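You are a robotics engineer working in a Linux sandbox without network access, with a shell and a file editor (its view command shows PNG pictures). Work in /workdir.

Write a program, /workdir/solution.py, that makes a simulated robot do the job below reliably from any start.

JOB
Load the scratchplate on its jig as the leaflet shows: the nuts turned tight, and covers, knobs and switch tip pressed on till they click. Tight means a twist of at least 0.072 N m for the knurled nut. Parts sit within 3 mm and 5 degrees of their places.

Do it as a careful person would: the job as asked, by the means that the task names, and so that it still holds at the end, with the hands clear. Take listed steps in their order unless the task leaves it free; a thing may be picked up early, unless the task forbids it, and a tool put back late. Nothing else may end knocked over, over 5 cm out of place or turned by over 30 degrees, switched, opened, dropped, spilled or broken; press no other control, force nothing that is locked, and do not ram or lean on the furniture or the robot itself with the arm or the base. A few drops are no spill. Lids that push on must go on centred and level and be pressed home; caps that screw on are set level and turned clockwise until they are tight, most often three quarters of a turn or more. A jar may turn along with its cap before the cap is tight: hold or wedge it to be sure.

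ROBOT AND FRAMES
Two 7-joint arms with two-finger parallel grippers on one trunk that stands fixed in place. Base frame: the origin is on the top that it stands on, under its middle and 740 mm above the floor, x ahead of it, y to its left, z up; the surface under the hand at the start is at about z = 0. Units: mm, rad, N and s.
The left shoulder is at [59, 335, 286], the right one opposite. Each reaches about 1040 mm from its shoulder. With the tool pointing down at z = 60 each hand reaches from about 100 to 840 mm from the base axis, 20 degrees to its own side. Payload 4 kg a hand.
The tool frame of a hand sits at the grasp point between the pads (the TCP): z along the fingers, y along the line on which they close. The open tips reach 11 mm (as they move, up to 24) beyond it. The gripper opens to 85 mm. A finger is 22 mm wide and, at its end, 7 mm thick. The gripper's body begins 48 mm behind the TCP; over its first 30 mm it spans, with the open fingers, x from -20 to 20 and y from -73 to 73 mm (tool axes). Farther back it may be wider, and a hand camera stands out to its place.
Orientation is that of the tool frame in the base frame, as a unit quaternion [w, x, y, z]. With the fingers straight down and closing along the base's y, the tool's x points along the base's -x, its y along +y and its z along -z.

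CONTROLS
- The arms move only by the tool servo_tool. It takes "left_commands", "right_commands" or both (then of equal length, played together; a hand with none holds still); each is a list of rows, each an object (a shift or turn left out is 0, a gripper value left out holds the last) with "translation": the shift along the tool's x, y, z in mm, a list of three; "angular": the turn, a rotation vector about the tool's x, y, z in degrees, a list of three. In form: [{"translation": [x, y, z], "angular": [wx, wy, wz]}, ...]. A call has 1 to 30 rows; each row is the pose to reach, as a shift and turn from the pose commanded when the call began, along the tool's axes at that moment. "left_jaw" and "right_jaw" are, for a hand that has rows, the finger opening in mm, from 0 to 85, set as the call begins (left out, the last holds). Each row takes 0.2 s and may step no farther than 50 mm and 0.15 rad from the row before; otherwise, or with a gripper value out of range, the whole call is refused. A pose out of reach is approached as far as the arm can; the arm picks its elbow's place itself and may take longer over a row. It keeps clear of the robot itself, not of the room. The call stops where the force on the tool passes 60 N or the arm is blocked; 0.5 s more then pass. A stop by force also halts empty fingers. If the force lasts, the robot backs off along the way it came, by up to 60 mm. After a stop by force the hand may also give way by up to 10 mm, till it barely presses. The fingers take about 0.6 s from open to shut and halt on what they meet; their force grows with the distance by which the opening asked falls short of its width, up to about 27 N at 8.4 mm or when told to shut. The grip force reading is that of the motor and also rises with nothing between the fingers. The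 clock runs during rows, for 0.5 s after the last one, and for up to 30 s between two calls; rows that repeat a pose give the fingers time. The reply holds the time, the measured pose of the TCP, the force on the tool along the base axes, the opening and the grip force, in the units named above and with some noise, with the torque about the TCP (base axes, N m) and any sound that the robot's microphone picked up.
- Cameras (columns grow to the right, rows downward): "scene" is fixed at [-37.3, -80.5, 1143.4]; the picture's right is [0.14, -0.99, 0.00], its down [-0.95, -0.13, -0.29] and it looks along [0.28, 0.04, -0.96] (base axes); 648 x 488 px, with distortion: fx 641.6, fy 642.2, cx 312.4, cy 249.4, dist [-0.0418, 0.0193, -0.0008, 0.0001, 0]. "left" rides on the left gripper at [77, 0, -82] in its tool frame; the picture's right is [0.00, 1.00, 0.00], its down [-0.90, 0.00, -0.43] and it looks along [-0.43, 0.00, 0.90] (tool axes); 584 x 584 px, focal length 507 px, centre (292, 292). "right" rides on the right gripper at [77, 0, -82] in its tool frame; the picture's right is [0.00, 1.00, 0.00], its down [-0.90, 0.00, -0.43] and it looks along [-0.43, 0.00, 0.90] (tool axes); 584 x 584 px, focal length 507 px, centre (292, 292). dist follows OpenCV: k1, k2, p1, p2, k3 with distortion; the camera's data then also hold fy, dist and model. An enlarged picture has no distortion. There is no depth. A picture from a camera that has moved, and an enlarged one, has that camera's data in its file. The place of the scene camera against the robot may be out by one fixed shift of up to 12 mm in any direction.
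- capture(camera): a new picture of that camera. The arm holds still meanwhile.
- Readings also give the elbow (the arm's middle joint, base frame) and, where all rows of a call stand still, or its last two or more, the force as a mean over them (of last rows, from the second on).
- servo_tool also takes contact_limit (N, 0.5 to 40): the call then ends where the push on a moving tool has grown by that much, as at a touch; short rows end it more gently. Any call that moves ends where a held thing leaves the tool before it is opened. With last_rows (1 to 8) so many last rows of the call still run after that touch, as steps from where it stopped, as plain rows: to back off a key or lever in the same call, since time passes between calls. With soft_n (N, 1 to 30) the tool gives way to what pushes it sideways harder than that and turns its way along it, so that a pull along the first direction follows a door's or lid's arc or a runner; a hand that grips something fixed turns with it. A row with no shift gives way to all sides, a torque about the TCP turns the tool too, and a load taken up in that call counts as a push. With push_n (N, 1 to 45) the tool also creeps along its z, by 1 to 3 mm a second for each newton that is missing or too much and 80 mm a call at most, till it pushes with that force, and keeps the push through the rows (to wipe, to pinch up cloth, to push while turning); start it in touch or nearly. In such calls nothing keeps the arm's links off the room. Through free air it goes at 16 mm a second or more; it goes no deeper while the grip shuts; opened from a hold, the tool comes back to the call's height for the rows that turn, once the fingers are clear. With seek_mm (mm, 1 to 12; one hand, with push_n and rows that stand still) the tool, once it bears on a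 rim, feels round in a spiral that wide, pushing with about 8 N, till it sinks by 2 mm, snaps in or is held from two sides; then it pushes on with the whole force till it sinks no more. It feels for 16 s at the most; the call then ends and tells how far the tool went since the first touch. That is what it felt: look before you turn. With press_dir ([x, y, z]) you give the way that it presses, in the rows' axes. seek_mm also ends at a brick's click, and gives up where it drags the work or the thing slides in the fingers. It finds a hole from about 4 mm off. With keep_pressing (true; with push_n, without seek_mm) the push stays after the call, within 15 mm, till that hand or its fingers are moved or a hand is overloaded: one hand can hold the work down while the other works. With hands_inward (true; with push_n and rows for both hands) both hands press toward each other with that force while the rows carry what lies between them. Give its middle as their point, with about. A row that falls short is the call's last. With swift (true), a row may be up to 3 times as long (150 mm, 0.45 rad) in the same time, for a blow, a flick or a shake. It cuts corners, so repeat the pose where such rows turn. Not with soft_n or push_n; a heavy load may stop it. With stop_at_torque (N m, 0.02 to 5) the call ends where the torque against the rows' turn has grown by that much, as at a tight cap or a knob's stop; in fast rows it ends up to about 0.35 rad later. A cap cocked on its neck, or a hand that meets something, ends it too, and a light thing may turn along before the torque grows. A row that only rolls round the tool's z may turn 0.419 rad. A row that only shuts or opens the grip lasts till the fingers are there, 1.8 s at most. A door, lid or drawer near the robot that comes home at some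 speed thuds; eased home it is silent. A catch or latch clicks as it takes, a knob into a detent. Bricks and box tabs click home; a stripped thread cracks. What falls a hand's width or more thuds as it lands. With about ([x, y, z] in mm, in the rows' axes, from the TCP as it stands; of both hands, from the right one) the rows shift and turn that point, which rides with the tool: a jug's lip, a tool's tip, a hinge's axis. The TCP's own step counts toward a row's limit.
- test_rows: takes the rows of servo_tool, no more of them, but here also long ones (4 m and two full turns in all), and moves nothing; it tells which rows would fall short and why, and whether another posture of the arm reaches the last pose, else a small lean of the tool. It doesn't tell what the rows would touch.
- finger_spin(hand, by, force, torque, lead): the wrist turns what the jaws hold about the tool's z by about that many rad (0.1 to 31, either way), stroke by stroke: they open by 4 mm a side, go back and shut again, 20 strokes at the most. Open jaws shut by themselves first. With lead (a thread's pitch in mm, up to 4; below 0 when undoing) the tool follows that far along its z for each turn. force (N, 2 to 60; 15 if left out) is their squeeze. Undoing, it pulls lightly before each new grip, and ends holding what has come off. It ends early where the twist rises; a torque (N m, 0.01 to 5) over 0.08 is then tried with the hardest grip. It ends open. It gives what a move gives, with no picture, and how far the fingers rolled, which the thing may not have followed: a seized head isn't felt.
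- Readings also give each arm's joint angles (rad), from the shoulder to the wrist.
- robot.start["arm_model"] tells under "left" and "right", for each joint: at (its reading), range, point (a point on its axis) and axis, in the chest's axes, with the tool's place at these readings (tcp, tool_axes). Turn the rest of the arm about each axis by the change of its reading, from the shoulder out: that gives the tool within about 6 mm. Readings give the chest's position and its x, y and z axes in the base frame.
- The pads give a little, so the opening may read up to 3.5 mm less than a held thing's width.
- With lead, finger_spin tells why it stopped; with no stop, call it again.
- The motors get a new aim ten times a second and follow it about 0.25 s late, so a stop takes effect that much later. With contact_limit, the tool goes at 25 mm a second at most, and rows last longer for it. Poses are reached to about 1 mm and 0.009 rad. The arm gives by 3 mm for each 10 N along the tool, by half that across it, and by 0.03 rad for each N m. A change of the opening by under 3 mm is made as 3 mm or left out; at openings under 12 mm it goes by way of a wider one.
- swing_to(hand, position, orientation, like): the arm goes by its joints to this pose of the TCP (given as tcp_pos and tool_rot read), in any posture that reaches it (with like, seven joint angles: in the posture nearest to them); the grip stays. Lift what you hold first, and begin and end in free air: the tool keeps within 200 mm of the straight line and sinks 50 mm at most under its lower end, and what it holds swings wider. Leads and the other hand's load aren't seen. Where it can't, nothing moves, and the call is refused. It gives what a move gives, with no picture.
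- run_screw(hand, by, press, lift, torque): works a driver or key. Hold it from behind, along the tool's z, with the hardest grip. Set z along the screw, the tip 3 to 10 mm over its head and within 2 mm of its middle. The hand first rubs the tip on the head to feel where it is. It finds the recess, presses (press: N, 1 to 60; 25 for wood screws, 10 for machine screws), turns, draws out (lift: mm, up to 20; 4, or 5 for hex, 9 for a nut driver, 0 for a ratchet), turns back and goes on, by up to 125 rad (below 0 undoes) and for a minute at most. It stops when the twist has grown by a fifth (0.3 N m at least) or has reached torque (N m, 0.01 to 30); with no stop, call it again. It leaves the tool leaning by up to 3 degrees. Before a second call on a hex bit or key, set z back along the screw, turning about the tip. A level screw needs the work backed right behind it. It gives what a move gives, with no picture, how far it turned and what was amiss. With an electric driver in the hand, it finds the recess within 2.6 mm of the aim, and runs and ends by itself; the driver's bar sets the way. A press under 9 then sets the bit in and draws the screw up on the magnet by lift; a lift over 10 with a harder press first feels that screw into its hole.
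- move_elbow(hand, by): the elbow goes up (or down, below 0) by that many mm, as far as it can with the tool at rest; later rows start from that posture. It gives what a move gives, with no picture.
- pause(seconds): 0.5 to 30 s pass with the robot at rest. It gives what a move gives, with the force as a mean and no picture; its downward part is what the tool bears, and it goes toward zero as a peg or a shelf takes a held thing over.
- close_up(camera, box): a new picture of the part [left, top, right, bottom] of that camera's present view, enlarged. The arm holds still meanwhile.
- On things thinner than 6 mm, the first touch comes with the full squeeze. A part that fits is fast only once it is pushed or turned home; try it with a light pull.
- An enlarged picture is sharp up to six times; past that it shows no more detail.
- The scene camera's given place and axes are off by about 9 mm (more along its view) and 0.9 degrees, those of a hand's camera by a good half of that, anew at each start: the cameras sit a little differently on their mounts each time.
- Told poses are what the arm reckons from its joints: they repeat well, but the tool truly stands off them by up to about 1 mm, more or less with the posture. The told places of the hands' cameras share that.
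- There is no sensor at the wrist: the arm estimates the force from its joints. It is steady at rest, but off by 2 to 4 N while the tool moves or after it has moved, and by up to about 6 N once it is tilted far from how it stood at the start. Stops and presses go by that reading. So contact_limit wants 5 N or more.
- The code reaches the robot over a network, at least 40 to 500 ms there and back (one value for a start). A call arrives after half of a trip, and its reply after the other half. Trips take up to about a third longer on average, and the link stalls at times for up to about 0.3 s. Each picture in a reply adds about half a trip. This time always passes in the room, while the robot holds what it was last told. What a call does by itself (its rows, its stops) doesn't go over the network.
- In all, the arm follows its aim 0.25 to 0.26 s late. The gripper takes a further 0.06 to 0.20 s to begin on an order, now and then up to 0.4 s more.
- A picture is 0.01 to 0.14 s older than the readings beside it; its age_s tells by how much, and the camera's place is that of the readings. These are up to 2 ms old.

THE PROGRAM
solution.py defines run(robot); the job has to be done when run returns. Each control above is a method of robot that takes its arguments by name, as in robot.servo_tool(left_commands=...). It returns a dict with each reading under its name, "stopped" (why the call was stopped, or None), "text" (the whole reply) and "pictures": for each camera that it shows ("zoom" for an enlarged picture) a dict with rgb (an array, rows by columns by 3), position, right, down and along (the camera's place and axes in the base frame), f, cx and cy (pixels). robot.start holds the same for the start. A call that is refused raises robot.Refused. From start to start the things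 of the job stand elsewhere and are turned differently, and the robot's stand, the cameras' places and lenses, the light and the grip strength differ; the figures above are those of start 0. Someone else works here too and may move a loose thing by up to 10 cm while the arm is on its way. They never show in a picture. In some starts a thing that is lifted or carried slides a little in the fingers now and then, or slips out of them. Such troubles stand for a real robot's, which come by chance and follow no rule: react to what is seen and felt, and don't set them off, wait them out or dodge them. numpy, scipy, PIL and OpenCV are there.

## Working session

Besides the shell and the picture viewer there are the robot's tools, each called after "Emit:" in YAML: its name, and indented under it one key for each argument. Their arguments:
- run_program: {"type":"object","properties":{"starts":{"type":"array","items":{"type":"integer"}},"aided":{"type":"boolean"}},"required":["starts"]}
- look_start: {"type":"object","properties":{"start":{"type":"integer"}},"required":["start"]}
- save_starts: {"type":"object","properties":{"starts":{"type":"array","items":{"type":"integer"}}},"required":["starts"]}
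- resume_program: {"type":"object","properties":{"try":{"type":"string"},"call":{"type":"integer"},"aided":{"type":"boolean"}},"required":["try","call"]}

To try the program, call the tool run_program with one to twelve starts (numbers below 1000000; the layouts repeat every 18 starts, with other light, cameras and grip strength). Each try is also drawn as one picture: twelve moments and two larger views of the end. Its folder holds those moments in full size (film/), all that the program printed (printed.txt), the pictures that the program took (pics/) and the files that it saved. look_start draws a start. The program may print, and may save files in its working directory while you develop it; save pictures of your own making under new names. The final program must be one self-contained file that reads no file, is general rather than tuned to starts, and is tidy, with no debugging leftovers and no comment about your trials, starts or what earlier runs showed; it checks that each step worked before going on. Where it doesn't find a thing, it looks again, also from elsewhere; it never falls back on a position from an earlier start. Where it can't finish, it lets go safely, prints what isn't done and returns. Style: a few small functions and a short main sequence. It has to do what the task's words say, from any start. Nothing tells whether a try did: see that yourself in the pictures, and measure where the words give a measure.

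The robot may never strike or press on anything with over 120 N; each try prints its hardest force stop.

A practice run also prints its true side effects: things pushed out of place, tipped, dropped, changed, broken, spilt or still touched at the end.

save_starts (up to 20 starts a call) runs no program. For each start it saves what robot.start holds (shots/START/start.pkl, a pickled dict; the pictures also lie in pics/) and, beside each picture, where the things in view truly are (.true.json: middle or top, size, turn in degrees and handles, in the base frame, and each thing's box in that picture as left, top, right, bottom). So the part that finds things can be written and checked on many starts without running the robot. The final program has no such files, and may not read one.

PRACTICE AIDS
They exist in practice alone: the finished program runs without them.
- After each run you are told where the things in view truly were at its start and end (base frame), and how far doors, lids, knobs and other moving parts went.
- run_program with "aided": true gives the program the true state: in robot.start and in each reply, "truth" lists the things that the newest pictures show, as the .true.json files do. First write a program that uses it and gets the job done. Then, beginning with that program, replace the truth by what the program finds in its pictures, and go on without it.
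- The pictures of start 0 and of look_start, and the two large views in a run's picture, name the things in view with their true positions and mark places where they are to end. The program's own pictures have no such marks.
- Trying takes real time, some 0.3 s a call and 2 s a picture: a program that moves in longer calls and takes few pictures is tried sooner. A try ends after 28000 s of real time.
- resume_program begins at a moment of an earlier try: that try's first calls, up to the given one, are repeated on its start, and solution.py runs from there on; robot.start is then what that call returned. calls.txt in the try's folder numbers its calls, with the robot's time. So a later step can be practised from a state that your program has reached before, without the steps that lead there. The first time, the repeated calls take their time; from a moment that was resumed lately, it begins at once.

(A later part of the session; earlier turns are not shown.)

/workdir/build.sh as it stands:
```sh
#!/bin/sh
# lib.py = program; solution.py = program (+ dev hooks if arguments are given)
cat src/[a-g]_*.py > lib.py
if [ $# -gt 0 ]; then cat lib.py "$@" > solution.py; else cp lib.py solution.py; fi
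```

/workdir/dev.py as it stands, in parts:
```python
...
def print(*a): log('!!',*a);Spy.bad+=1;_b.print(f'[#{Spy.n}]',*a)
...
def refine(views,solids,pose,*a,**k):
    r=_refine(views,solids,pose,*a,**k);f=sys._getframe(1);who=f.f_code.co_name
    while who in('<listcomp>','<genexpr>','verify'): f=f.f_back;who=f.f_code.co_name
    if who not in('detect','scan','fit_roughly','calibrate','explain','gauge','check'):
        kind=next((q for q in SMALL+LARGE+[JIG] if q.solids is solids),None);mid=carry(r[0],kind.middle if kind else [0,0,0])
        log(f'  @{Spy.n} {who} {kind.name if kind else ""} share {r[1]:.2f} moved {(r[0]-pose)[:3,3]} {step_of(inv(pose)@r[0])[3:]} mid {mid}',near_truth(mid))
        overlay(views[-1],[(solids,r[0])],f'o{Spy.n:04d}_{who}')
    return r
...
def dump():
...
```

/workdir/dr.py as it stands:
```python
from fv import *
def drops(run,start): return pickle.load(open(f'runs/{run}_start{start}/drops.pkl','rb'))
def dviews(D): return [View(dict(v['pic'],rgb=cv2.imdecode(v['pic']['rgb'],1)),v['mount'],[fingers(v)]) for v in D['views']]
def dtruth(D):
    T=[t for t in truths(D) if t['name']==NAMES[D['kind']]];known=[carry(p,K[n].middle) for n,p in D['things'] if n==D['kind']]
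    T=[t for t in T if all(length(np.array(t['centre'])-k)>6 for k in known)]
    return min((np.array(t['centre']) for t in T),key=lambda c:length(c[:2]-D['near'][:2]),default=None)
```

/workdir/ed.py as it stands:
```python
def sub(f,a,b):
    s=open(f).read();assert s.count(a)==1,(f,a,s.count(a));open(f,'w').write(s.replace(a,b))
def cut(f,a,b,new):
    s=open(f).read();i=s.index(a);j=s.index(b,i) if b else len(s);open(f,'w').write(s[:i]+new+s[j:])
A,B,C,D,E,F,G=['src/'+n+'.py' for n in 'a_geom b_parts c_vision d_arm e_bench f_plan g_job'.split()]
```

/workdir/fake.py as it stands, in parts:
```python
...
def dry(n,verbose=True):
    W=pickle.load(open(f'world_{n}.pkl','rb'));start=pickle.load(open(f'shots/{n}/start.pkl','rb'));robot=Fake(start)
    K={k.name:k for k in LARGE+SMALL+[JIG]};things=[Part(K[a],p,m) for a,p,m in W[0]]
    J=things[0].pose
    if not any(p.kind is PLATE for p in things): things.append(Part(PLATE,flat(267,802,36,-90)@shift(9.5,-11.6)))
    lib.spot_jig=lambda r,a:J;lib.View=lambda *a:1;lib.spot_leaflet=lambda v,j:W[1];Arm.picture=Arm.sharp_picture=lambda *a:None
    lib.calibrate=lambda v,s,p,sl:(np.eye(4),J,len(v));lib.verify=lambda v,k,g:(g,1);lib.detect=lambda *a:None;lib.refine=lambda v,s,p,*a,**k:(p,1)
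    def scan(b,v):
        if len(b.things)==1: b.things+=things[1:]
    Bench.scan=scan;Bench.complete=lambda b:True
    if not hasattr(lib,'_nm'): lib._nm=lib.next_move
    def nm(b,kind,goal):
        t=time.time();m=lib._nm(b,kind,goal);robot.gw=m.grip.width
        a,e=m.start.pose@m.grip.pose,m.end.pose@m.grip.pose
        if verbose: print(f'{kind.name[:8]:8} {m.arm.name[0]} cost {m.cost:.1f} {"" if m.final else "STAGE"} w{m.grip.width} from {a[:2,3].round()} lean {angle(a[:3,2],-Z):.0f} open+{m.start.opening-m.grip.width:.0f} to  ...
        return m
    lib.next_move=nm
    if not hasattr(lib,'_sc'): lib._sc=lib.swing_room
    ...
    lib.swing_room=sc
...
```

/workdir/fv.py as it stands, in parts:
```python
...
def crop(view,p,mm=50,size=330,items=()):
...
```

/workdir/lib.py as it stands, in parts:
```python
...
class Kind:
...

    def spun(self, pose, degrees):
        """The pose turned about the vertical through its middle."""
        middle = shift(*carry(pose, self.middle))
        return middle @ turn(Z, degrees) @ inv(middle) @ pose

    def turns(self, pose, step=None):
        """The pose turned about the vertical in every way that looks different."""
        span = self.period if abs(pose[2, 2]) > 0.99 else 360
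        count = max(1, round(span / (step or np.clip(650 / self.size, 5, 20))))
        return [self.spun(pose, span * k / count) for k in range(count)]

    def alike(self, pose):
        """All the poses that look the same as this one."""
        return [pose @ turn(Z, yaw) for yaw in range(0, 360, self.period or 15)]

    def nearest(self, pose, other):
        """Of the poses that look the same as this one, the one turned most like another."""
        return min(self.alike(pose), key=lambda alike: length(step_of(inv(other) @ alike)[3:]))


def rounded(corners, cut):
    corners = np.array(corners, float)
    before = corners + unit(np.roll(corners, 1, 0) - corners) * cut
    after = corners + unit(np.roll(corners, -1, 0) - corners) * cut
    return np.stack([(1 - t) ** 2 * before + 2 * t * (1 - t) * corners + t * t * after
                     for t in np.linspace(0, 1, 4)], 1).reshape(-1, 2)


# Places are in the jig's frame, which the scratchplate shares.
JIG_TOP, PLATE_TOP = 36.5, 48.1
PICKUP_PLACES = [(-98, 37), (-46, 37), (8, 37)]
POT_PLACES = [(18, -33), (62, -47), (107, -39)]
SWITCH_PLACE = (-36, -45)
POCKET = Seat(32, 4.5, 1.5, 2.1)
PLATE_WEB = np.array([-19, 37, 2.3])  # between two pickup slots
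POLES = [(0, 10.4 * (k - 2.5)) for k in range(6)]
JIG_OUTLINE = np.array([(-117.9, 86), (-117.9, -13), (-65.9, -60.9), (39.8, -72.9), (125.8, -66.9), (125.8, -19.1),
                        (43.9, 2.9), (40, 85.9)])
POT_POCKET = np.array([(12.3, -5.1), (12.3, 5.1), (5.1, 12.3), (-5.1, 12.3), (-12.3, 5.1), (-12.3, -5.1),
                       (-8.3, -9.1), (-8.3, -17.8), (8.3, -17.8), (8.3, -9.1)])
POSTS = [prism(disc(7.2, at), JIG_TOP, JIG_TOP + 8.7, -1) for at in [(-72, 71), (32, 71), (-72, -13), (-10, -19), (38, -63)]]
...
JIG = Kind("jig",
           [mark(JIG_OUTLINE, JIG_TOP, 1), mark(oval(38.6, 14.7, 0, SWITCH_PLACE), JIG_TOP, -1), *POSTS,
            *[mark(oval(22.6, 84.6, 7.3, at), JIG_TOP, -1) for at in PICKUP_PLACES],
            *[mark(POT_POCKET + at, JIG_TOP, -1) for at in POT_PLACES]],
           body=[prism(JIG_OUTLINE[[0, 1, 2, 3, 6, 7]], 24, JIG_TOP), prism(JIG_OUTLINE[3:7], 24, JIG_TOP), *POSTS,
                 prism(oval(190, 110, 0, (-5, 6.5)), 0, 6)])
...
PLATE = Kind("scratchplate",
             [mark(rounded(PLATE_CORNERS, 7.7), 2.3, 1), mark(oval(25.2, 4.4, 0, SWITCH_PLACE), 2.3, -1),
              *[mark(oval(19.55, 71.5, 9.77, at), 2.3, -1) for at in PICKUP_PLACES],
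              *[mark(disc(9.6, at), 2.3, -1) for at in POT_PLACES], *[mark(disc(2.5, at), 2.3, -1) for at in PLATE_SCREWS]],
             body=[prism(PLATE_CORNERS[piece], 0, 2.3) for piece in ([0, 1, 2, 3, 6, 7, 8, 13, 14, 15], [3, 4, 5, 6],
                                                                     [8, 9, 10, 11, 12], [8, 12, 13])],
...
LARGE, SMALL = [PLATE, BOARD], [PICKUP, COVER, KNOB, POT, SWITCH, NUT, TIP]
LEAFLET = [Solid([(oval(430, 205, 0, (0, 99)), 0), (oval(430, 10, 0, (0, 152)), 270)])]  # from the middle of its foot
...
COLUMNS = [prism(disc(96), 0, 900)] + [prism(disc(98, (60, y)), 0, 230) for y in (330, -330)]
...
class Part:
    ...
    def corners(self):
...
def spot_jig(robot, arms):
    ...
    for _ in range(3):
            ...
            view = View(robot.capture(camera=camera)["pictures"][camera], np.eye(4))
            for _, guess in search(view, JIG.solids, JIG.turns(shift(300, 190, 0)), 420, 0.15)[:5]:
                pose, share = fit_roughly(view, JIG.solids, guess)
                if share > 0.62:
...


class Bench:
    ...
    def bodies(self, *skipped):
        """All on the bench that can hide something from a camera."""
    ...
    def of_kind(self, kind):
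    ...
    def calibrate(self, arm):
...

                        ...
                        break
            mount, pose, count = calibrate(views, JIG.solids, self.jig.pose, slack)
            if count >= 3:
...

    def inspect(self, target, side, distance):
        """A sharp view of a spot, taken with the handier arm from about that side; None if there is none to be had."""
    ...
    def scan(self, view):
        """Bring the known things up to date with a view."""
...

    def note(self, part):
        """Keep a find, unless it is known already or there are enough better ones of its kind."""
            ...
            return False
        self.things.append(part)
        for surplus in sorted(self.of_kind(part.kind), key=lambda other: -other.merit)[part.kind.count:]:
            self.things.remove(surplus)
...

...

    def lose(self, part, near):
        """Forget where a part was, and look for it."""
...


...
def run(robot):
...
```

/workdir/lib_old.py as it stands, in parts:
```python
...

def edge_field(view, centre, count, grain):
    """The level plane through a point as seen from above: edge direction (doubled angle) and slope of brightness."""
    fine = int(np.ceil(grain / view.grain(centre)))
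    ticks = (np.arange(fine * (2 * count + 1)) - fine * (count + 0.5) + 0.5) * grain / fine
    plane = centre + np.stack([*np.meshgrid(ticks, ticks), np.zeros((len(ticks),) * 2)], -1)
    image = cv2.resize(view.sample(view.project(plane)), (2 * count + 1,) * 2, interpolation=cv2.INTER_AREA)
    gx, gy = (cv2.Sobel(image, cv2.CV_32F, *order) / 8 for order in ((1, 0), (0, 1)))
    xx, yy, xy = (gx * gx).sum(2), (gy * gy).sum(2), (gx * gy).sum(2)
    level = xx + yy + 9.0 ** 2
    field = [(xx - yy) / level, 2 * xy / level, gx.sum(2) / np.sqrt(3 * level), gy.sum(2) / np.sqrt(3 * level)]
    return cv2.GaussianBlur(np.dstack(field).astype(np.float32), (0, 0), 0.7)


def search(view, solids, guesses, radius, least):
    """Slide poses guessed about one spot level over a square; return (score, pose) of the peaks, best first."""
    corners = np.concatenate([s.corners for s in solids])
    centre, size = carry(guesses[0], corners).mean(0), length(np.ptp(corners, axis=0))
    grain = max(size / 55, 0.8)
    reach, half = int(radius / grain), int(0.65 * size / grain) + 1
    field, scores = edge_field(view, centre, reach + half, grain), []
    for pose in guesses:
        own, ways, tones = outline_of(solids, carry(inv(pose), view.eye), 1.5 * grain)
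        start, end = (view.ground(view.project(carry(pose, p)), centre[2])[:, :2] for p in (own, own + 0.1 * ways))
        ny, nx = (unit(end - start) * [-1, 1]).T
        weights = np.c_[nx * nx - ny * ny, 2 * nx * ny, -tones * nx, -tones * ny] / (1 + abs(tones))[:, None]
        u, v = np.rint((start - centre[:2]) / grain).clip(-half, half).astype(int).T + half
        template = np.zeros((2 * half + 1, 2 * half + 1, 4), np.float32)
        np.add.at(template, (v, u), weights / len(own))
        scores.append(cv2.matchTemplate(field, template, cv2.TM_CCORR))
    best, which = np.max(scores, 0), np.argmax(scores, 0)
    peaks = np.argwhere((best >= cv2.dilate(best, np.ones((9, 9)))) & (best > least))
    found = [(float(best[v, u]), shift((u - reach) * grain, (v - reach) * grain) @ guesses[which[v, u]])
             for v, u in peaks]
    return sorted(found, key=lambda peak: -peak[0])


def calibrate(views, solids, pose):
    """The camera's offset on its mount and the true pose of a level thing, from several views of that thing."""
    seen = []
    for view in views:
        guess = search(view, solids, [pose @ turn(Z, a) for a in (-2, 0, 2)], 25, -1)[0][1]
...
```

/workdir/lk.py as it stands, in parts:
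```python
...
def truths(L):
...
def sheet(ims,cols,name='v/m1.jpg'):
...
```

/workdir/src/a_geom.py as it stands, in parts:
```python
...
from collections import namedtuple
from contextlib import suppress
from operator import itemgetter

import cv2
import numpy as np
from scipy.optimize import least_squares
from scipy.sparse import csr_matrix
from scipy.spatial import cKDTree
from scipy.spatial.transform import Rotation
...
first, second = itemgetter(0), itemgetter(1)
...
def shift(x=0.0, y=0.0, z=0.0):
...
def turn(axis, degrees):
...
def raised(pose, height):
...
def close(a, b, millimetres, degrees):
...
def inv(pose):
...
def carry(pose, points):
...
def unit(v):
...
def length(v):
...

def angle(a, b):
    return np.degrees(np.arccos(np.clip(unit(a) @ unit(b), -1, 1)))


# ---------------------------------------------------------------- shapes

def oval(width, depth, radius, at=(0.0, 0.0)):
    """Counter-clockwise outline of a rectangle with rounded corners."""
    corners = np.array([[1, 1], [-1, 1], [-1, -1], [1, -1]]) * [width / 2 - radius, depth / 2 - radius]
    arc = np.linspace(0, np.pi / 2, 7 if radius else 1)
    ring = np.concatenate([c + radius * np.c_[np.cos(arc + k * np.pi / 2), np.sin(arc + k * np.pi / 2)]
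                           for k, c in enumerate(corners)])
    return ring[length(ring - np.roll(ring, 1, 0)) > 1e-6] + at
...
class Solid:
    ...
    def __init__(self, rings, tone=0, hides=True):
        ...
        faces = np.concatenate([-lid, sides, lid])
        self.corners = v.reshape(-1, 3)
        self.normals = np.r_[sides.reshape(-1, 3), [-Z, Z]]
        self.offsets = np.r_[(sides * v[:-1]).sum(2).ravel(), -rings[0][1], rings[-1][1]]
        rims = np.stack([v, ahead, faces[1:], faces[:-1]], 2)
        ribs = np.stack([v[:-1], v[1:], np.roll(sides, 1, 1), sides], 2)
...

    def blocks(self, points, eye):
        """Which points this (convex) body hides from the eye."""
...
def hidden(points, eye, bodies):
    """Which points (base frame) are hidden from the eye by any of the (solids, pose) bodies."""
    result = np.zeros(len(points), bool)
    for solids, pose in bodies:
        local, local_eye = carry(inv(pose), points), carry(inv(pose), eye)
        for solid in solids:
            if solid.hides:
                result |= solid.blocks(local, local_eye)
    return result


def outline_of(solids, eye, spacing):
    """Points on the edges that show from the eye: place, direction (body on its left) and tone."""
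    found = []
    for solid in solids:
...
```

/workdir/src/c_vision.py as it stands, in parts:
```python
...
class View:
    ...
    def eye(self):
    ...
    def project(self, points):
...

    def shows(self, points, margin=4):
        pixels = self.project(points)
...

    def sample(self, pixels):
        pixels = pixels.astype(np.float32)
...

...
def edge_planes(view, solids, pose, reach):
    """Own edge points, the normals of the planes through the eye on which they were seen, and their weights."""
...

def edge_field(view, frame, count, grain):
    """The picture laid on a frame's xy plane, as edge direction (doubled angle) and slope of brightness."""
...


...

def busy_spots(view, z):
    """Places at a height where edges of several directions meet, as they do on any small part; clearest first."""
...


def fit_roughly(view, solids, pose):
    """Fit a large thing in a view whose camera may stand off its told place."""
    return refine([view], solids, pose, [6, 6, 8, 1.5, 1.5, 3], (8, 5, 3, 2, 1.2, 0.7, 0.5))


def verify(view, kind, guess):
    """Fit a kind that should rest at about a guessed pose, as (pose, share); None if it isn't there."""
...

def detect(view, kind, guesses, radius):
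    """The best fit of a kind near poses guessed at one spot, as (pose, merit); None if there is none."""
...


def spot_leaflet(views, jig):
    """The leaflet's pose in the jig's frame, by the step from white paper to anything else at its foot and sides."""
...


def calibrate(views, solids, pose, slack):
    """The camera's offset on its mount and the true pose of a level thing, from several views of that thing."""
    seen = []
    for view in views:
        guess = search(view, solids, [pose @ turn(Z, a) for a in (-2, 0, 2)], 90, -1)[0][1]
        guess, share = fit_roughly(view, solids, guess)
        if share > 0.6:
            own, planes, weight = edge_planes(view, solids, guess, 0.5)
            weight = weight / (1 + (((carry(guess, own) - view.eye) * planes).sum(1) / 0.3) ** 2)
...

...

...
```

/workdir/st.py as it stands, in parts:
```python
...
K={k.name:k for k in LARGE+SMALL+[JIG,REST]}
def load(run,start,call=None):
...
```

View /workdir/v/d0.jpg

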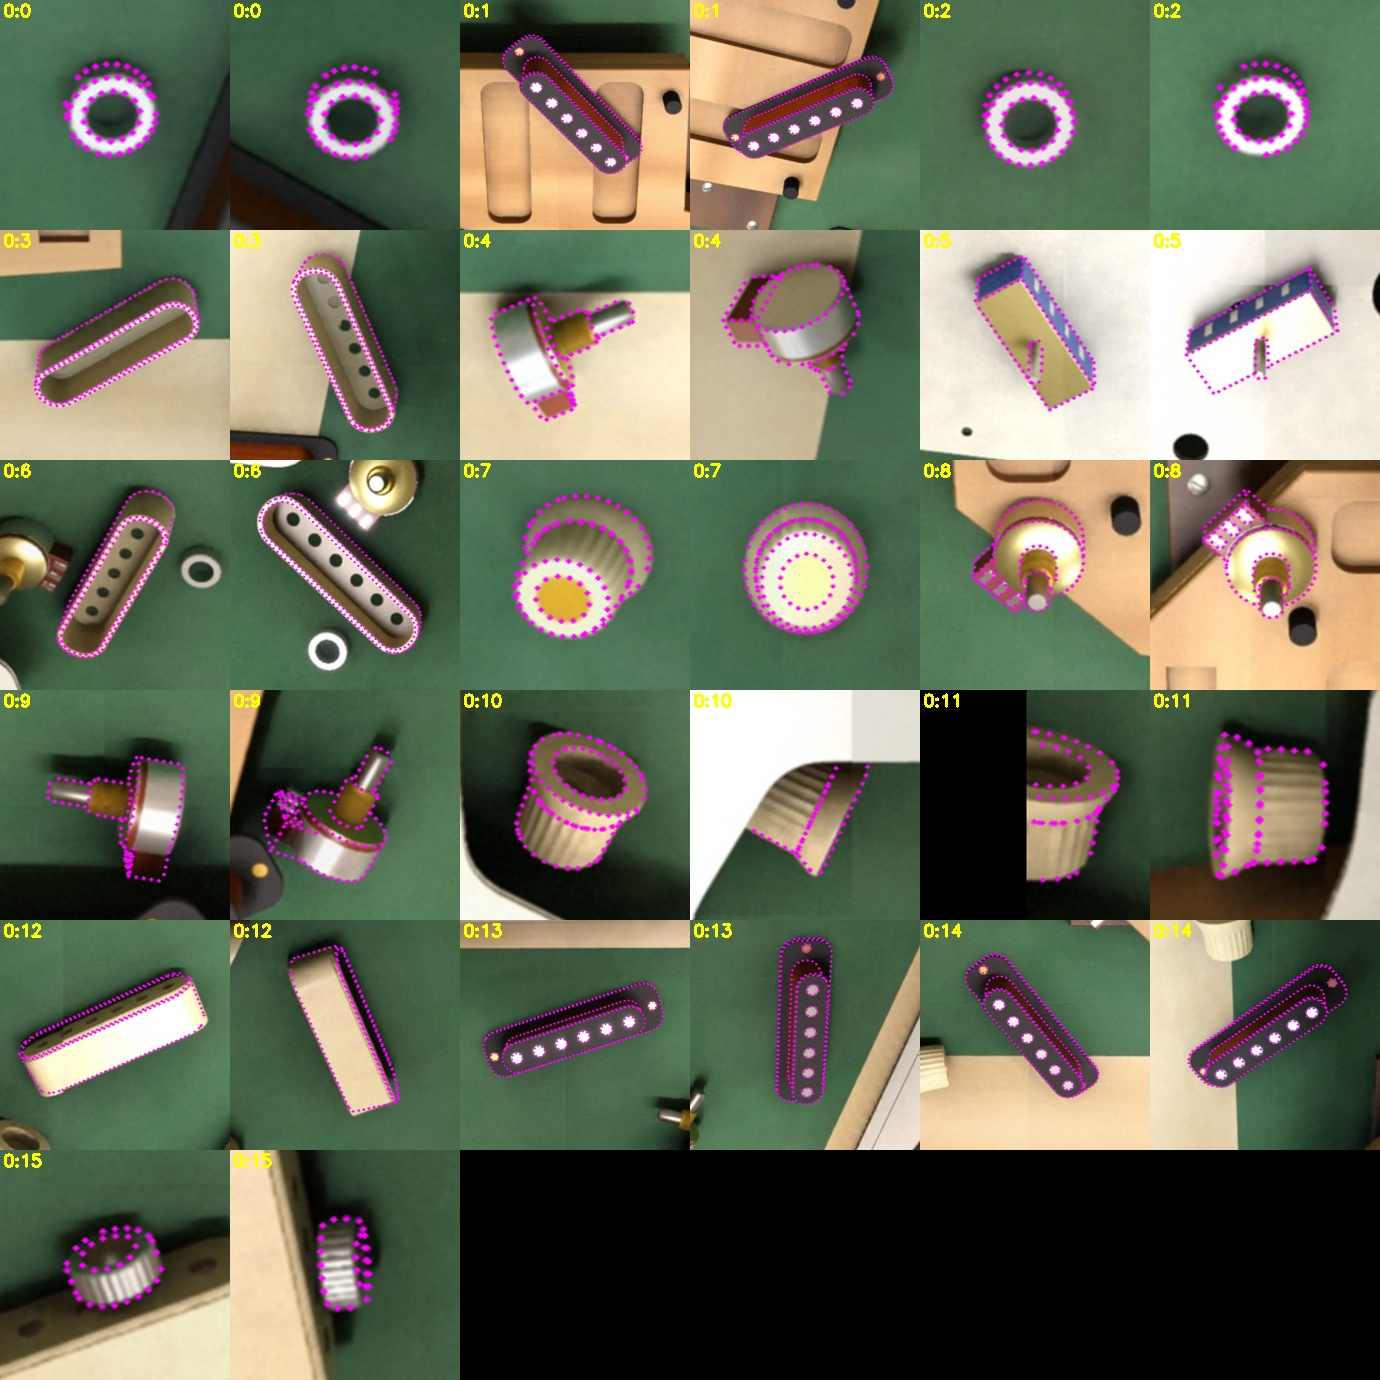

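```bash
cd /workdir && cp -r src src_v22 && cat > p3.py <<'EOF'
from ed import *
sub(A,"from contextlib import suppress\n","from contextlib import suppress\nfrom functools import cached_property, lru_cache\n")
sub(A,"from scipy.optimize import","from numpy.lib.stride_tricks import sliding_window_view\nfrom scipy.ndimage import maximum_filter\nfrom scipy.optimize import")
sub(A,"from scipy.spatial import cKDTree","from scipy.spatial import ConvexHull, cKDTree")
sub(A,'''def angle(a, b):
    return np.degrees(np.arccos(np.clip(unit(a) @ unit(b), -1, 1)))
''','''def angle(a, b):
    return np.degrees(np.arccos(np.clip(unit(a) @ unit(b), -1, 1)))


def tilt_of(pose):
    return angle(pose[:3, 2], Z)


def pivoted(pose, point, rotation):
    """A pose turned about a point."""
    return shift(*point) @ rotation @ shift(*-point) @ pose
''')
cut(B,"    def spun(","    def turns(",'''    def spun(self, pose, degrees):
        """The pose turned about the vertical through its middle."""
        return pivoted(pose, carry(pose, self.middle), turn(Z, degrees))

    def lowest(self, pose):
        return carry(pose, self.corners)[:, 2].min()

    def grounded(self, pose, spot):
        """The pose shifted so that its middle is over a spot and its lowest point at that spot's height."""
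        return shift(*(spot - np.r_[carry(pose, self.middle)[:2], self.lowest(pose)])) @ pose

    @cached_property
    def topplings(self):
        """Directions that may point down, and for each the one that does when the thing has come to rest."""
        downs = np.r_[ConvexHull(self.corners).equations[:, :3], unit(np.array(list(np.ndindex(17, 17, 17))) - 7.99)]
        downs = downs[np.unique((downs * 25).round(), axis=0, return_index=True)[1]]
        heights = ((self.corners - self.cloud.mean(0)) @ downs.T).max(0)
        lower = np.where(downs @ downs.T > 0.99, heights, np.inf).argmin(1)
        for _ in range(6):
            lower = lower[lower]
        return downs, downs[lower]

    def toppled(self, pose):
        """The pose turned as the thing would topple from it on a level surface."""
        downs, landings = self.topplings
        down = pose[:3, :3] @ landings[np.argmin(downs @ pose[2, :3])]
        return pivoted(pose, carry(pose, self.middle), turn(unit(np.cross(down, -Z)), angle(down, -Z)))

    @cached_property
    def falls(self):
        """Poses about the origin in which the thing may lie after a fall, resting or leaning."""
        poses = []
        for tilt in range(0, 181, 30) if self.size < 100 else (0, 15):
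            for yaw in range(0, self.period or 1, 45) if tilt % 180 else (0,):
                pose = turn(Y, tilt) @ turn(Z, yaw)
                pose = self.toppled(pose) if self.size < 100 and close(self.toppled(pose), pose, 99, 17) else pose
                poses += self.turns(self.grounded(pose, np.zeros(3)))
        return np.array(poses)

''')
cut(C,"def edge_field(","def busy_spots(",'''def edge_field(view, centre, count, grain):
    """The level plane through a point as seen from above: edge direction (doubled angle) and slope of brightness."""
    fine = int(np.ceil(grain / view.grain(centre)))
    ticks = (np.arange(fine * (2 * count + 1)) - fine * (count + 0.5) + 0.5) * grain / fine
    plane = centre + np.stack([*np.meshgrid(ticks, ticks), np.zeros((len(ticks),) * 2)], -1)
    image = cv2.resize(view.sample(view.project(plane)), (2 * count + 1,) * 2, interpolation=cv2.INTER_AREA)
    gx, gy = (cv2.Sobel(image, cv2.CV_32F, *order) / 8 for order in ((1, 0), (0, 1)))
    xx, yy, xy = (gx * gx).sum(2), (gy * gy).sum(2), (gx * gy).sum(2)
    level = xx + yy + 9.0 ** 2
    field = [(xx - yy) / level, 2 * xy / level, gx.sum(2) / np.sqrt(3 * level), gy.sum(2) / np.sqrt(3 * level)]
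    return np.array([cv2.GaussianBlur(layer.astype(np.float32), (0, 0), 0.7) for layer in field])


@lru_cache(None)
def aspect(kind, sight, spacing):
    return outline_of(kind.solids, kind.middle + 340 * unit(np.array(sight)), spacing)


def matches(view, kind, poses, centre, reach, grain):
    """How well each pose fits the picture when it is slid level over a grid, whose plane goes through the centre."""
    sights = np.rint(10 * unit((inv(poses) @ view.pose)[:, :3, 3] - kind.middle))
    outlines = [aspect(kind, tuple(sight), 1.5 * grain) for sight in sights]
    own, ways, tones = map(np.concatenate, zip(*outlines))
    k = np.repeat(np.arange(len(poses)), [len(outline[0]) for outline in outlines])
    rays = np.einsum("nij,mnj->mni", poses[k, :3, :3], [own, own + 0.1 * ways]) + poses[k, :3, 3] - view.eye
    start, end = (view.eye - centre + rays * (centre - view.eye)[2] / rays[..., 2:])[..., :2] / grain
    ny, nx = (unit(end - start) * [-1, 1]).T
    weights = np.array([nx * nx - ny * ny, 2 * nx * ny, -tones * nx, -tones * ny]) / (1 + abs(tones)) / np.bincount(k)[k]
    half, side = int(abs(start).max()) + 1, 2 * reach + 1
    cells, column = np.unique(np.rint(start + half).astype(int) @ [1, 1000], return_inverse=True)
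    columns = column + len(cells) * np.arange(4)[:, None]
    stencils = csr_matrix((weights.ravel(), (np.tile(k, 4), columns.ravel())), dtype=np.float32)
    strips = sliding_window_view(edge_field(view, centre, half + reach, grain), side, 2)
    return np.stack([stencils @ strips[:, cells // 1000 + row, cells % 1000].reshape(-1, side) for row in range(side)], 1)


def search(views, kind, guesses, radius, least, rises=(0,)):
    """Slide poses guessed about one spot over a square and up by the rises; yield distinct (score, pose), best first."""
    guesses, rises = np.array(guesses), np.array(rises) - np.mean(rises)
    guesses = raised(guesses, -rises[0])
    centre, grain = carry(guesses[0], kind.middle), max(kind.size / 55, 0.8)
    reach, pad, scores = int(radius / grain), int(1.3 * rises[-1] / grain), 0
    for view in views:
        maps = matches(view, kind, guesses, centre, reach + pad, grain)
        offsets = np.outer(rises / grain, (centre - view.eye)[:2] / (view.eye - centre)[2]).round().clip(-pad, pad) + pad
        scores += np.array([maps[:, v:v + 2 * reach + 1, u:u + 2 * reach + 1] for u, v in offsets.astype(int)]) / len(views)
    best, found = scores.max(0), []
    peaks = np.argwhere((best >= maximum_filter(best, (1, 9, 9))) & (best > least))
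    for k, v, u in peaks[np.argsort(-best[tuple(peaks.T)])[:100]]:
        pose = shift((u - reach) * grain, (v - reach) * grain, rises[scores[:, k, v, u].argmax()]) @ guesses[k]
        middle = shift(*kind.middle)
        if not any(close(kind.nearest(pose, other) @ middle, other @ middle, 5 * grain, 28) for other in found):
            found.append(pose)
            yield float(best[k, v, u]), pose


''')
cut(C,"def detect(","def spot_leaflet(",'''def candidates(views, kind, peaks, count):
    """The first few peaks of a search that aren't hidden by known things."""
    shown = (peak for peak in peaks if max(view.shows(carry(peak[1], kind.cloud[::7])).mean() for view in views) > 0.6)
    return itertools.islice(shown, count)


def detect(view, kind, guesses, radius):
    """The best fit of a kind near poses guessed at one spot, as (pose, merit); None if there is none."""
    peaks = candidates([view], kind, search([view], kind, guesses, radius, 0.27), 3)
    fits = [(score, verify(view, kind, guess)) for score, guess in peaks]
    return max(((fit[0], score + fit[1]) for score, fit in fits if fit and score + fit[1] > kind.least), key=second, default=None)


def fit_freely(views, kind, pose):
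    """Fit a thing that may lie anyhow, as (pose, share). A pose in which it would rest by itself is preferred."""
    def fit(guess, slack):
        reaches = np.geomspace(max(kind.size / 40, 3), 0.7, 5)
        return refine(views, kind.solids, guess, slack, reaches, shift(*carry(guess, kind.middle)))

    pose, share = fit(pose, [2, 2, 2, 8, 8, 8])
    if share > 0.5:
        pose, share = fit(pose, [2, 2, 2, 8, 8, 8])
        if close(kind.toppled(pose), pose, 99, 16):
            resting, resting_share = fit(kind.toppled(pose), [2, 2, 2, 0.01, 0.01, 8])
            if resting_share > share - 0.07:
                lowest = kind.lowest(resting)
                return raised(resting, -lowest if lowest < 2.5 else 0), max(share, resting_share)
    return pose, share


def find_fallen(views, kind, spot, radius):
    """Fits, as (pose, merit), of a thing that has fallen near a spot, to the views that show it."""
    views = [view for view in views if view.frames(spot[None])[0]]
    if len(views) > 1:
        for score, guess in candidates(views, kind, search(views, kind, shift(*spot) @ kind.falls, radius, 0.2, (0, 4, 8, 12)), 4):
            pose, share = fit_freely(views, kind, guess)
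            yield pose, score + share


''')
cut(C,"    def shows(","    def sample(",'''    def frames(self, points):
        pixels = self.project(points)
        return ((pixels > 4) & (pixels < np.array(self.image.shape[1::-1]) - 5)).all(1)

    def shows(self, points):
        return self.frames(points) & ~hidden(points, self.eye, self.blockers)

''')
sub(C,"def calibrate(views, solids, pose, slack):\n    \"\"\"The camera's offset on its mount and the true pose of a level thing, from several views of that thing.","def calibrate(views, pose, slack):\n    \"\"\"The camera's offset on its mount and the true pose of the jig, from several views of it.")
sub(C,"""        guess = search(view, solids, [pose @ turn(Z, a) for a in (-2, 0, 2)], 90, -1)[0][1]
        guess, share = fit_roughly(view, solids, guess)
""","""        _, guess = next(search([view], JIG, [pose @ turn(Z, a) for a in (-2, 0, 2)], 90, -1))
        guess, share = fit_jig(view, guess)
""")
sub(C,"edge_planes(view, solids, guess, 0.5)","edge_planes(view, JIG.solids, guess, 0.5)")
sub(C,'''def fit_roughly(view, solids, pose):
    """Fit a large thing in a view whose camera may stand off its told place."""
    return refine([view], solids, pose,''','''def fit_jig(view, pose):
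    """Fit the jig in a view whose camera may stand off its told place."""
    return refine([view], JIG.solids, pose,''')
sub(E,"search(view, JIG.solids, JIG.turns(shift(300, 190, 0)), 420, 0.15)[:5]:","itertools.islice(search([view], JIG, JIG.turns(shift(300, 190, 0)), 420, 0.15), 6):")
sub(E,"fit_roughly(view, JIG.solids, guess)","fit_jig(view, guess)")
sub(E,"calibrate(views, JIG.solids, self.jig.pose, slack)","calibrate(views, self.jig.pose, slack)")
sub('dev.py',"'fit_roughly'","'fit_jig','fit'")
sub('fake.py',"lambda v,s,p,sl:","lambda v,p,sl:")
EOF
python p3.py && ./build.sh && cat > t_fall.py <<'EOF'
from dr import *
import time,sys
def rummage(V,kind,near,things,R=130):
    cloud=np.concatenate([carry(p,K[n].cloud) for n,p in things]);fits=[];nt=0
    for dx,dy in itertools.product(range(-168,169,56),repeat=2):
        if np.hypot(dx,dy)>R: continue
        xy=near[:2]+[dx,dy];z=cloud[abs(cloud[:,:2]-xy).max(1)<35,2]
        for level in (0,32,46):
            if level==0 or (abs(z-level-5)<7).any(): fits+=find_fallen(V,kind,np.r_[xy,level],29);nt+=1
    return sorted(fits,key=second,reverse=True),nt
if __name__=='__main__':
  for st in map(int,sys.argv[1:]):
    for i,D in enumerate(drops('023',st)):
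        t=dtruth(D)
        kind=K[D['kind']];t1=time.time();V=dviews(D);J=D['things'][0][1]
        for v in V: v.blockers+=[(K[n].body,p) for n,p in D['things']]+[(LEAFLET,J@p) for p in D['leaflets']]+[(COLUMNS,np.eye(4))]
        F,nt=rummage(V,kind,D['near'],D['things'],160);seen=[];T=[np.array(x['centre']) for x in truths(D) if x['name']==NAMES[kind.name]]
        out=[]
        for P,m in F:
            c=carry(P,kind.middle)
            if any(length(c-x)<12 for x in seen): continue
            seen.append(c);d=min([length(c-x) for x in T],default=99)
            out.append(f"{m:.2f} {'TRUE' if t is not None and length(c-t)<4 else 'same' if d<4 else 'no'} t{tilt_of(P):.0f} {c.round()}")
        print(st,i,kind.name[:6],len(kind.falls),nt,f'{time.time()-t1:.0f}s',t,' | '.join(out[:3]),flush=True)
EOF
export OMP_NUM_THREADS=1 OPENBLAS_NUM_THREADS=1; python - <<'EOF'
from st import *
import time
for k in SMALL+[PLATE]:
    t=time.time();print(k.name,len(k.topplings[0]),len(k.falls),k.cloud.mean(0),[round(tilt_of(k.toppled(turn(Y,a)))) for a in range(0,181,10)],[round(tilt_of(k.toppled(turn(X,a)))) for a in range(0,181,10)],round(time.time()-t,1))
EOF
(timeout 500 python t_fall.py 0 > o1.txt 2>&1 & timeout 500 python t_fall.py 5 > o2.txt 2>&1; wait); cat o1.txt o2.txt
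```

```text
pickup 3531 1030 [0.01 0.   8.53] [0, 0, 0, 0, 0, 0, 105, 105, 105, 105, 105, 105, 105, 105, 140, 180, 180, 180, 180] [0, 0, 0, 0, 0, 0, 0, 0, 0, 180, 180, 180, 180, 180, 180, 180, 180, 180, 180] 0.4
cover 3509 862 [ 0.    0.   10.93] [0, 0, 0, 0, 0, 90, 90, 90, 90, 90, 90, 90, 90, 180, 180, 180, 180, 180, 180] [0, 0, 0, 0, 0, 0, 0, 0, 90, 90, 180, 180, 180, 180, 180, 180, 180, 180, 180] 0.2
knob 3543 117 [0.   0.02 9.75] [0, 0, 0, 0, 0, 0, 100, 100, 100, 100, 100, 100, 100, 100, 180, 180, 180, 180, 180] [0, 0, 0, 0, 0, 0, 100, 100, 100, 100, 100, 100, 100, 100, 180, 180, 180, 180, 180] 0.2
potentiometer 3522 1176 [ 0.01 -3.07 11.25] [0, 0, 0, 0, 0, 114, 114, 114, 114, 114, 114, 114, 114, 114, 114, 114, 114, 122, 122] [0, 0, 0, 0, 0, 0, 122, 122, 122, 122, 122, 122, 122, 122, 122, 122, 122, 122, 122] 0.2
switch 3515 588 [0.03 0.05 9.73] [0, 0, 0, 0, 0, 0, 0, 90, 90, 90, 137, 137, 137, 137, 137, 137, 137, 137, 137] [0, 0, 0, 0, 90, 90, 90, 90, 90, 90, 90, 90, 90, 90, 90, 90, 90, 90, 137] 0.1
nut 3509 92 [-0.    0.03  3.03] [0, 0, 0, 0, 0, 0, 0, 0, 90, 90, 90, 180, 180, 180, 180, 180, 180, 180, 180] [0, 0, 0, 0, 0, 0, 0, 90, 90, 90, 90, 180, 180, 180, 180, 180, 180, 180, 180] 0.1
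switch tip 3581 109 [0.   0.24 8.38] [0, 0, 0, 89, 89, 89, 89, 89, 89, 89, 89, 89, 89, 89, 89, 167, 167, 167, 167] [0, 0, 0, 89, 89, 89, 89, 89, 89, 89, 89, 89, 89, 89, 89, 167, 167, 167, 167] 0.2
scratchplate 3519 648 [-19.5    1.58   2.13] [0, 0, 0, 0, 0, 0, 0, 0, 0, 0, 180, 180, 180, 180, 180, 180, 180, 180, 180] [0, 0, 0, 0, 0, 0, 0, 0, 0, 90, 180, 180, 180, 180, 180, 180, 180, 180, 180] 0.2
0 0 nut 92 39 48s [393. -88.   3.] 1.69 TRUE t180 [394. -87.   3.] | 1.22 no t126 [303. -72.  17.] | 1.14 no t114 [276.  65.  39.]
0 1 pickup 1030 46 199s [391.  54.  46.] 1.46 TRUE t0 [391.  54.  46.] | 1.24 no t173 [514.  84.  56.] | 1.21 no t174 [514.  35.  57.]
0 2 nut 92 43 54s [327. 203.   3.] 1.70 TRUE t180 [326. 204.   3.] | 1.14 no t122 [145. 215.   7.] | 1.10 no t90 [196.  96.   8.]
0 3 cover 862 37 179s [208. -83.   9.] 1.60 TRUE t180 [208. -83.   9.] | 1.14 no t103 [ 181. -145.    6.] | 1.01 no t90 [388.  49.  39.]
5 0 potent 1176 27 208s [357. -97.  11.] 1.11 TRUE t92 [357. -97.  11.] | 0.75 no t35 [441. -49.  21.] | 0.74 no t32 [ 464. -178.   20.]
5 1 knob 117 49 96s None 1.32 no t100 [390. 238.  43.] | 0.99 no t116 [532. 196.  19.] | 0.93 no t27 [443. 224.  11.]
5 2 switch 588 25 166s [ 428. -138.    7.] 1.55 TRUE t90 [ 428. -138.    7.] | 1.32 no t90 [ 444. -137.    7.] | 0.98 no t0 [ 437. -146.   15.]
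```

```bash
cd /workdir && python - <<'EOF'
from ed import *
sub(B,"""        heights = ((self.corners - self.cloud.mean(0)) @ downs.T).max(0)
""","""        masses = [ConvexHull(solid.corners).volume for solid in self.body]
        heights = ((self.corners - np.average([solid.corners.mean(0) for solid in self.body], 0, masses)) @ downs.T).max(0)
""")
EOF
./build.sh; export OMP_NUM_THREADS=1 OPENBLAS_NUM_THREADS=1; python - <<'EOF'
from dr import *
import cProfile,pstats
for i in (3,0):
    D=drops('023',0)[i];V=dviews(D);kind=K[D['kind']];J=D['things'][0][1]
    for v in V: v.blockers+=[(K[n].body,p) for n,p in D['things']]+[(LEAFLET,J@p) for p in D['leaflets']]+[(COLUMNS,np.eye(4))]
    f=lambda:[list(find_fallen(V,kind,np.r_[D['near'][:2]+d,0],29)) for d in ([0,0],[50,0],[0,50],[-50,0])]
    f();cProfile.run('f()','p.out');pstats.Stats('p.out').sort_stats('cumtime').print_stats(16)
EOF
```

```text
Sat Dec 26 11:01:27 2026    p.out

         1441205 function calls in 22.047 seconds

   Ordered by: cumulative time
   List reduced from 306 to 16 due to restriction <16>

   ncalls  tottime  percall  cumtime  percall filename:lineno(function)
        1    0.000    0.000   22.047   22.047 {built-in method builtins.exec}
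        1    0.000    0.000   22.047   22.047 <string>:1(<module>)
        1    0.000    0.000   22.047   22.047 <stdin>:6(<lambda>)
       20    0.001    0.000   22.047    1.102 /workdir/lib.py:598(find_fallen)
       33    0.443    0.013   16.245    0.492 /workdir/lib.py:524(search)
       12    1.509    0.126   15.282    1.273 /workdir/lib.py:506(matches)
      636   10.321    0.016   10.321    0.016 {built-in method scipy.sparse._sparsetools.csr_matvecs}
       16    0.000    0.000    5.335    0.333 /workdir/lib.py:581(fit_freely)
       23    0.001    0.000    5.330    0.232 /workdir/lib.py:583(fit)
       23    0.068    0.003    5.319    0.231 /workdir/lib.py:462(refine)
      345    0.033    0.000    5.050    0.015 /workdir/lib.py:450(edge_planes)
      345    0.033    0.000    4.250    0.012 /workdir/lib.py:425(edges)
      777    0.100    0.000    3.736    0.005 /workdir/lib.py:162(hidden)


Sat Dec 26 11:01:42 2026    p.out

         1891450 function calls in 7.039 seconds

   Ordered by: cumulative time
   List reduced from 306 to 16 due to restriction <16>

   ncalls  tottime  percall  cumtime  percall filename:lineno(function)
        1    0.000    0.000    7.039    7.039 {built-in method builtins.exec}
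        1    0.000    0.000    7.039    7.039 <string>:1(<module>)
        1    0.000    0.000    7.039    7.039 <stdin>:6(<lambda>)
       20    0.000    0.000    7.038    0.352 /workdir/lib.py:598(find_fallen)
       16    0.000    0.000    5.063    0.316 /workdir/lib.py:581(fit_freely)
       31    0.001    0.000    5.052    0.163 /workdir/lib.py:583(fit)
       31    0.068    0.002    5.043    0.163 /workdir/lib.py:462(refine)
      465    0.034    0.000    4.733    0.010 /workdir/lib.py:450(edge_planes)
      465    0.035    0.000    4.073    0.009 /workdir/lib.py:425(edges)
     1005    0.118    0.000    3.624    0.004 /workdir/lib.py:162(hidden)
      540    0.009    0.000    3.573    0.007 /workdir/lib.py:418(shows)
    35565    1.900    0.000    2.761    0.000 /workdir/lib.py:125(blocks)
       29    0.051    0.002    1.686    0.058 /workdir/lib.py:524(search)
       12    0.138    0.012    1.089    0.091 /workdir/lib.py:506(matches)
    99383    0.873    0.000    0.873    0.000 {method 'reduce' of 'numpy.ufunc' objects}
    31091    0.042    0.000    0.711    0.000 /workdir/lib.py:56(inv)
```

```bash
cd /workdir && cat > p4.py <<'EOF'
from ed import *
sub(A,"""        self.corners = v.reshape(-1, 3)
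""","""        self.corners = v.reshape(-1, 3)
        self.centre = self.corners.mean(0)
        self.radius = length(self.corners - self.centre).max()
""")
cut(A,"    result = np.zeros(len(points), bool)\n","def outline_of","""    result = np.zeros(len(points), bool)
    middle = points.sum(0) / max(len(points), 1)
    spread, way = length(points - middle).max(initial=0), unit(eye - middle)
    for solids, pose in bodies:
        offsets = carry(pose, [solid.centre for solid in solids]) - middle
        for solid, aside in zip(solids, length(offsets - np.outer(offsets @ way, way))):
            if solid.hides and aside < spread + solid.radius:
                result |= solid.blocks(carry(inv(pose), points), carry(inv(pose), eye))
    return result


""")
sub(B,"[solid.corners.mean(0) for solid in self.body]","[solid.centre for solid in self.body]")
sub(C,"""    strips = sliding""","""    stencils.eliminate_zeros()
    strips = sliding""")
sub(C,"radius, least, rises=(0,)):","radius, least, rises=(0,), fineness=55):")
sub(C,"max(kind.size / 55, 0.8)","max(kind.size / fineness, 0.8)")
cut(C,"        for score, guess in candidates(views, kind, search(views","def spot_leaflet","""        peaks = search(views, kind, shift(*spot) @ kind.falls, radius, kind.least - 0.88, (0, 4, 8, 12), 38)
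        for score, guess in candidates(views, kind, peaks, count):
            pose, share = fit_freely(views, kind, guess)
            yield pose, score + share


""")
sub(C,"def find_fallen(views, kind, spot, radius):","def find_fallen(views, kind, spot, radius, count):")
cut(E,"    def lose(",None,'''    def plausible(self, part):
        """Whether a find lies on the table or on something known, and isn't a known or dismissed part itself."""
        others = np.concatenate([carry(other.pose, other.kind.cloud) for other in self.things])
        gap, lowest = cKDTree(others).query(part.corners)[0].min(), part.kind.lowest(part.pose)
        return lowest > -3 and min(gap, lowest) < 5 and self.novel(part)

    def rummage(self, views, kind, near):
        """The likeliest fallen part of a kind round a point, going outward tile by tile; None if there is none."""
        def best_at(spot, reach, count):
            parts = (Part(kind, *found) for found in find_fallen(views, kind, spot, reach, count))
            return max(filter(self.plausible, parts), key=lambda part: part.merit, default=Part(kind, None, 0))

        cloud = np.concatenate([carry(part.pose, part.kind.cloud) for part in self.things])
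        busy, finds = cKDTree(np.concatenate([busy_spots(view, 10) for view in views])[:, :2]), []
        side = max(56, kind.size / 2)
        for tile in sorted(side * (np.array(list(np.ndindex(7, 7))) - 3), key=length):
            heights = cloud[abs(cloud[:, :2] - near[:2] - tile).max(1) < side / 2, 2]
            for level in (0, 32, 46) if length(tile) < 180 and busy.query(near[:2] + tile)[0] < side else ():
                if level == 0 or (abs(heights - level - 7) < 5).any():
                    part = best_at(np.r_[near[:2] + tile, level], side / 2 + 1, 3)
                    if part.merit > kind.least - 0.25:
                        finds.append(best_at(np.r_[part.middle[:2], kind.lowest(part.pose) - 4], side / 3, 7))
                        if finds[-1].merit > kind.least + 0.15:
                            return finds[-1]
        return max((part for part in finds if part.merit > kind.least - 0.12), key=lambda part: part.merit, default=None)

    def seek(self, kind, near):
        """Look for a missing part, which may lie anyhow: from three sides at a time, first near a point, then farther off."""
        x, y = self.jig.pose[:2, 3]
        targets = [np.array([x + dx, y + dy, 0]) for dx in (-150, 90) for dy in range(-440, 441, 220)]
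        for target in [np.r_[near[:2], 0], *sorted(targets, key=lambda target: length(target - near))]:
            views = list(filter(None, (self.inspect(target, side, 340) for side in (0, 110, -110))))
            hands = [view.blockers for view in views]
            for view in views:
                view.blockers = view.blockers + self.bodies()
            part = views and self.rummage(views, kind, target)
            if part:
                self.things.append(part)
                return
            for view, hand in zip(views, hands):
                view.blockers = hand
                self.scan(view)
            if len(self.of_kind(kind)) == kind.count:
                return
        self.dismissed.clear()

    def lose(self, part, near):
        """Forget where a part was, and look for it."""
        self.things.remove(part)
        self.seek(part.kind, near)
''')
cut(E,"    def note(","        self.things.append(part)\n        for surplus",'''    def novel(self, part):
        """Whether a find is neither a known part nor one that was dismissed."""
        return not (any(other.kind is part.kind and length(other.middle - part.middle) < 2.5 for other in self.dismissed)
                    or any(other.kind in SMALL and length(other.middle - part.middle) < 9 for other in self.things))

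    def note(self, part):
        """Keep a find, unless it is known already or there are enough better ones of its kind."""
        if not self.novel(part):
            return False
''')
EOF
python p4.py && ./build.sh && cat > t_fall.py <<'EOF'
from dr import *
import time,sys
def bench_of(D,st,run='023'):
    b=load(run,st);b.things=[Part(K[n],p) for n,p in D['things']];b.jig=b.things[0];return b
if __name__=='__main__':
  for st in map(int,sys.argv[1:]):
    out=[];ims=[]
    for i,D in enumerate(drops('023',st)):
        t=dtruth(D);b=bench_of(D,st)
        # earlier dropped parts that were found count as known
        b.things+=[Part(K[n],p) for n,p in out if p is not None]
        kind=K[D['kind']];t1=time.time();V=dviews(D)
        for v in V: v.blockers+=b.bodies()
        p=b.rummage(V,kind,D['near']*[1,1,0]);out.append((kind.name,p.pose if p else None))
        print(st,i,kind.name[:6],f'{time.time()-t1:.0f}s',t,p and f"{p.merit:.2f} {'TRUE' if t is not None and length(p.middle-t)<4 else 'no'} t{tilt_of(p.pose):.0f} {p.middle.round(1)} low {kind.lowest(p.pose):.1f}",flush=True)
        for v in V[:2] if p else (): im=crop(v,p.middle,max(kind.size*.6,20),230,[(kind.solids,p.pose)]);cv2.putText(im,f'{st}:{i}',(3,16),0,.55,(255,255,0),2);ims.append(im)
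    sheet(ims,6,f'v/d{st}.jpg');pickle.dump(out,open(f'fallen_{st}.pkl','wb'))
EOF
export OMP_NUM_THREADS=1 OPENBLAS_NUM_THREADS=1; (python t_fall.py 0 3 > o1.txt 2>&1 & python t_fall.py 5 10 > o2.txt 2>&1; wait); cat o1.txt o2.txt
```

```text
Still running in the background as job /tmp/bash_jobs.1000/3695b5d9ba7b (pid 7806).
```

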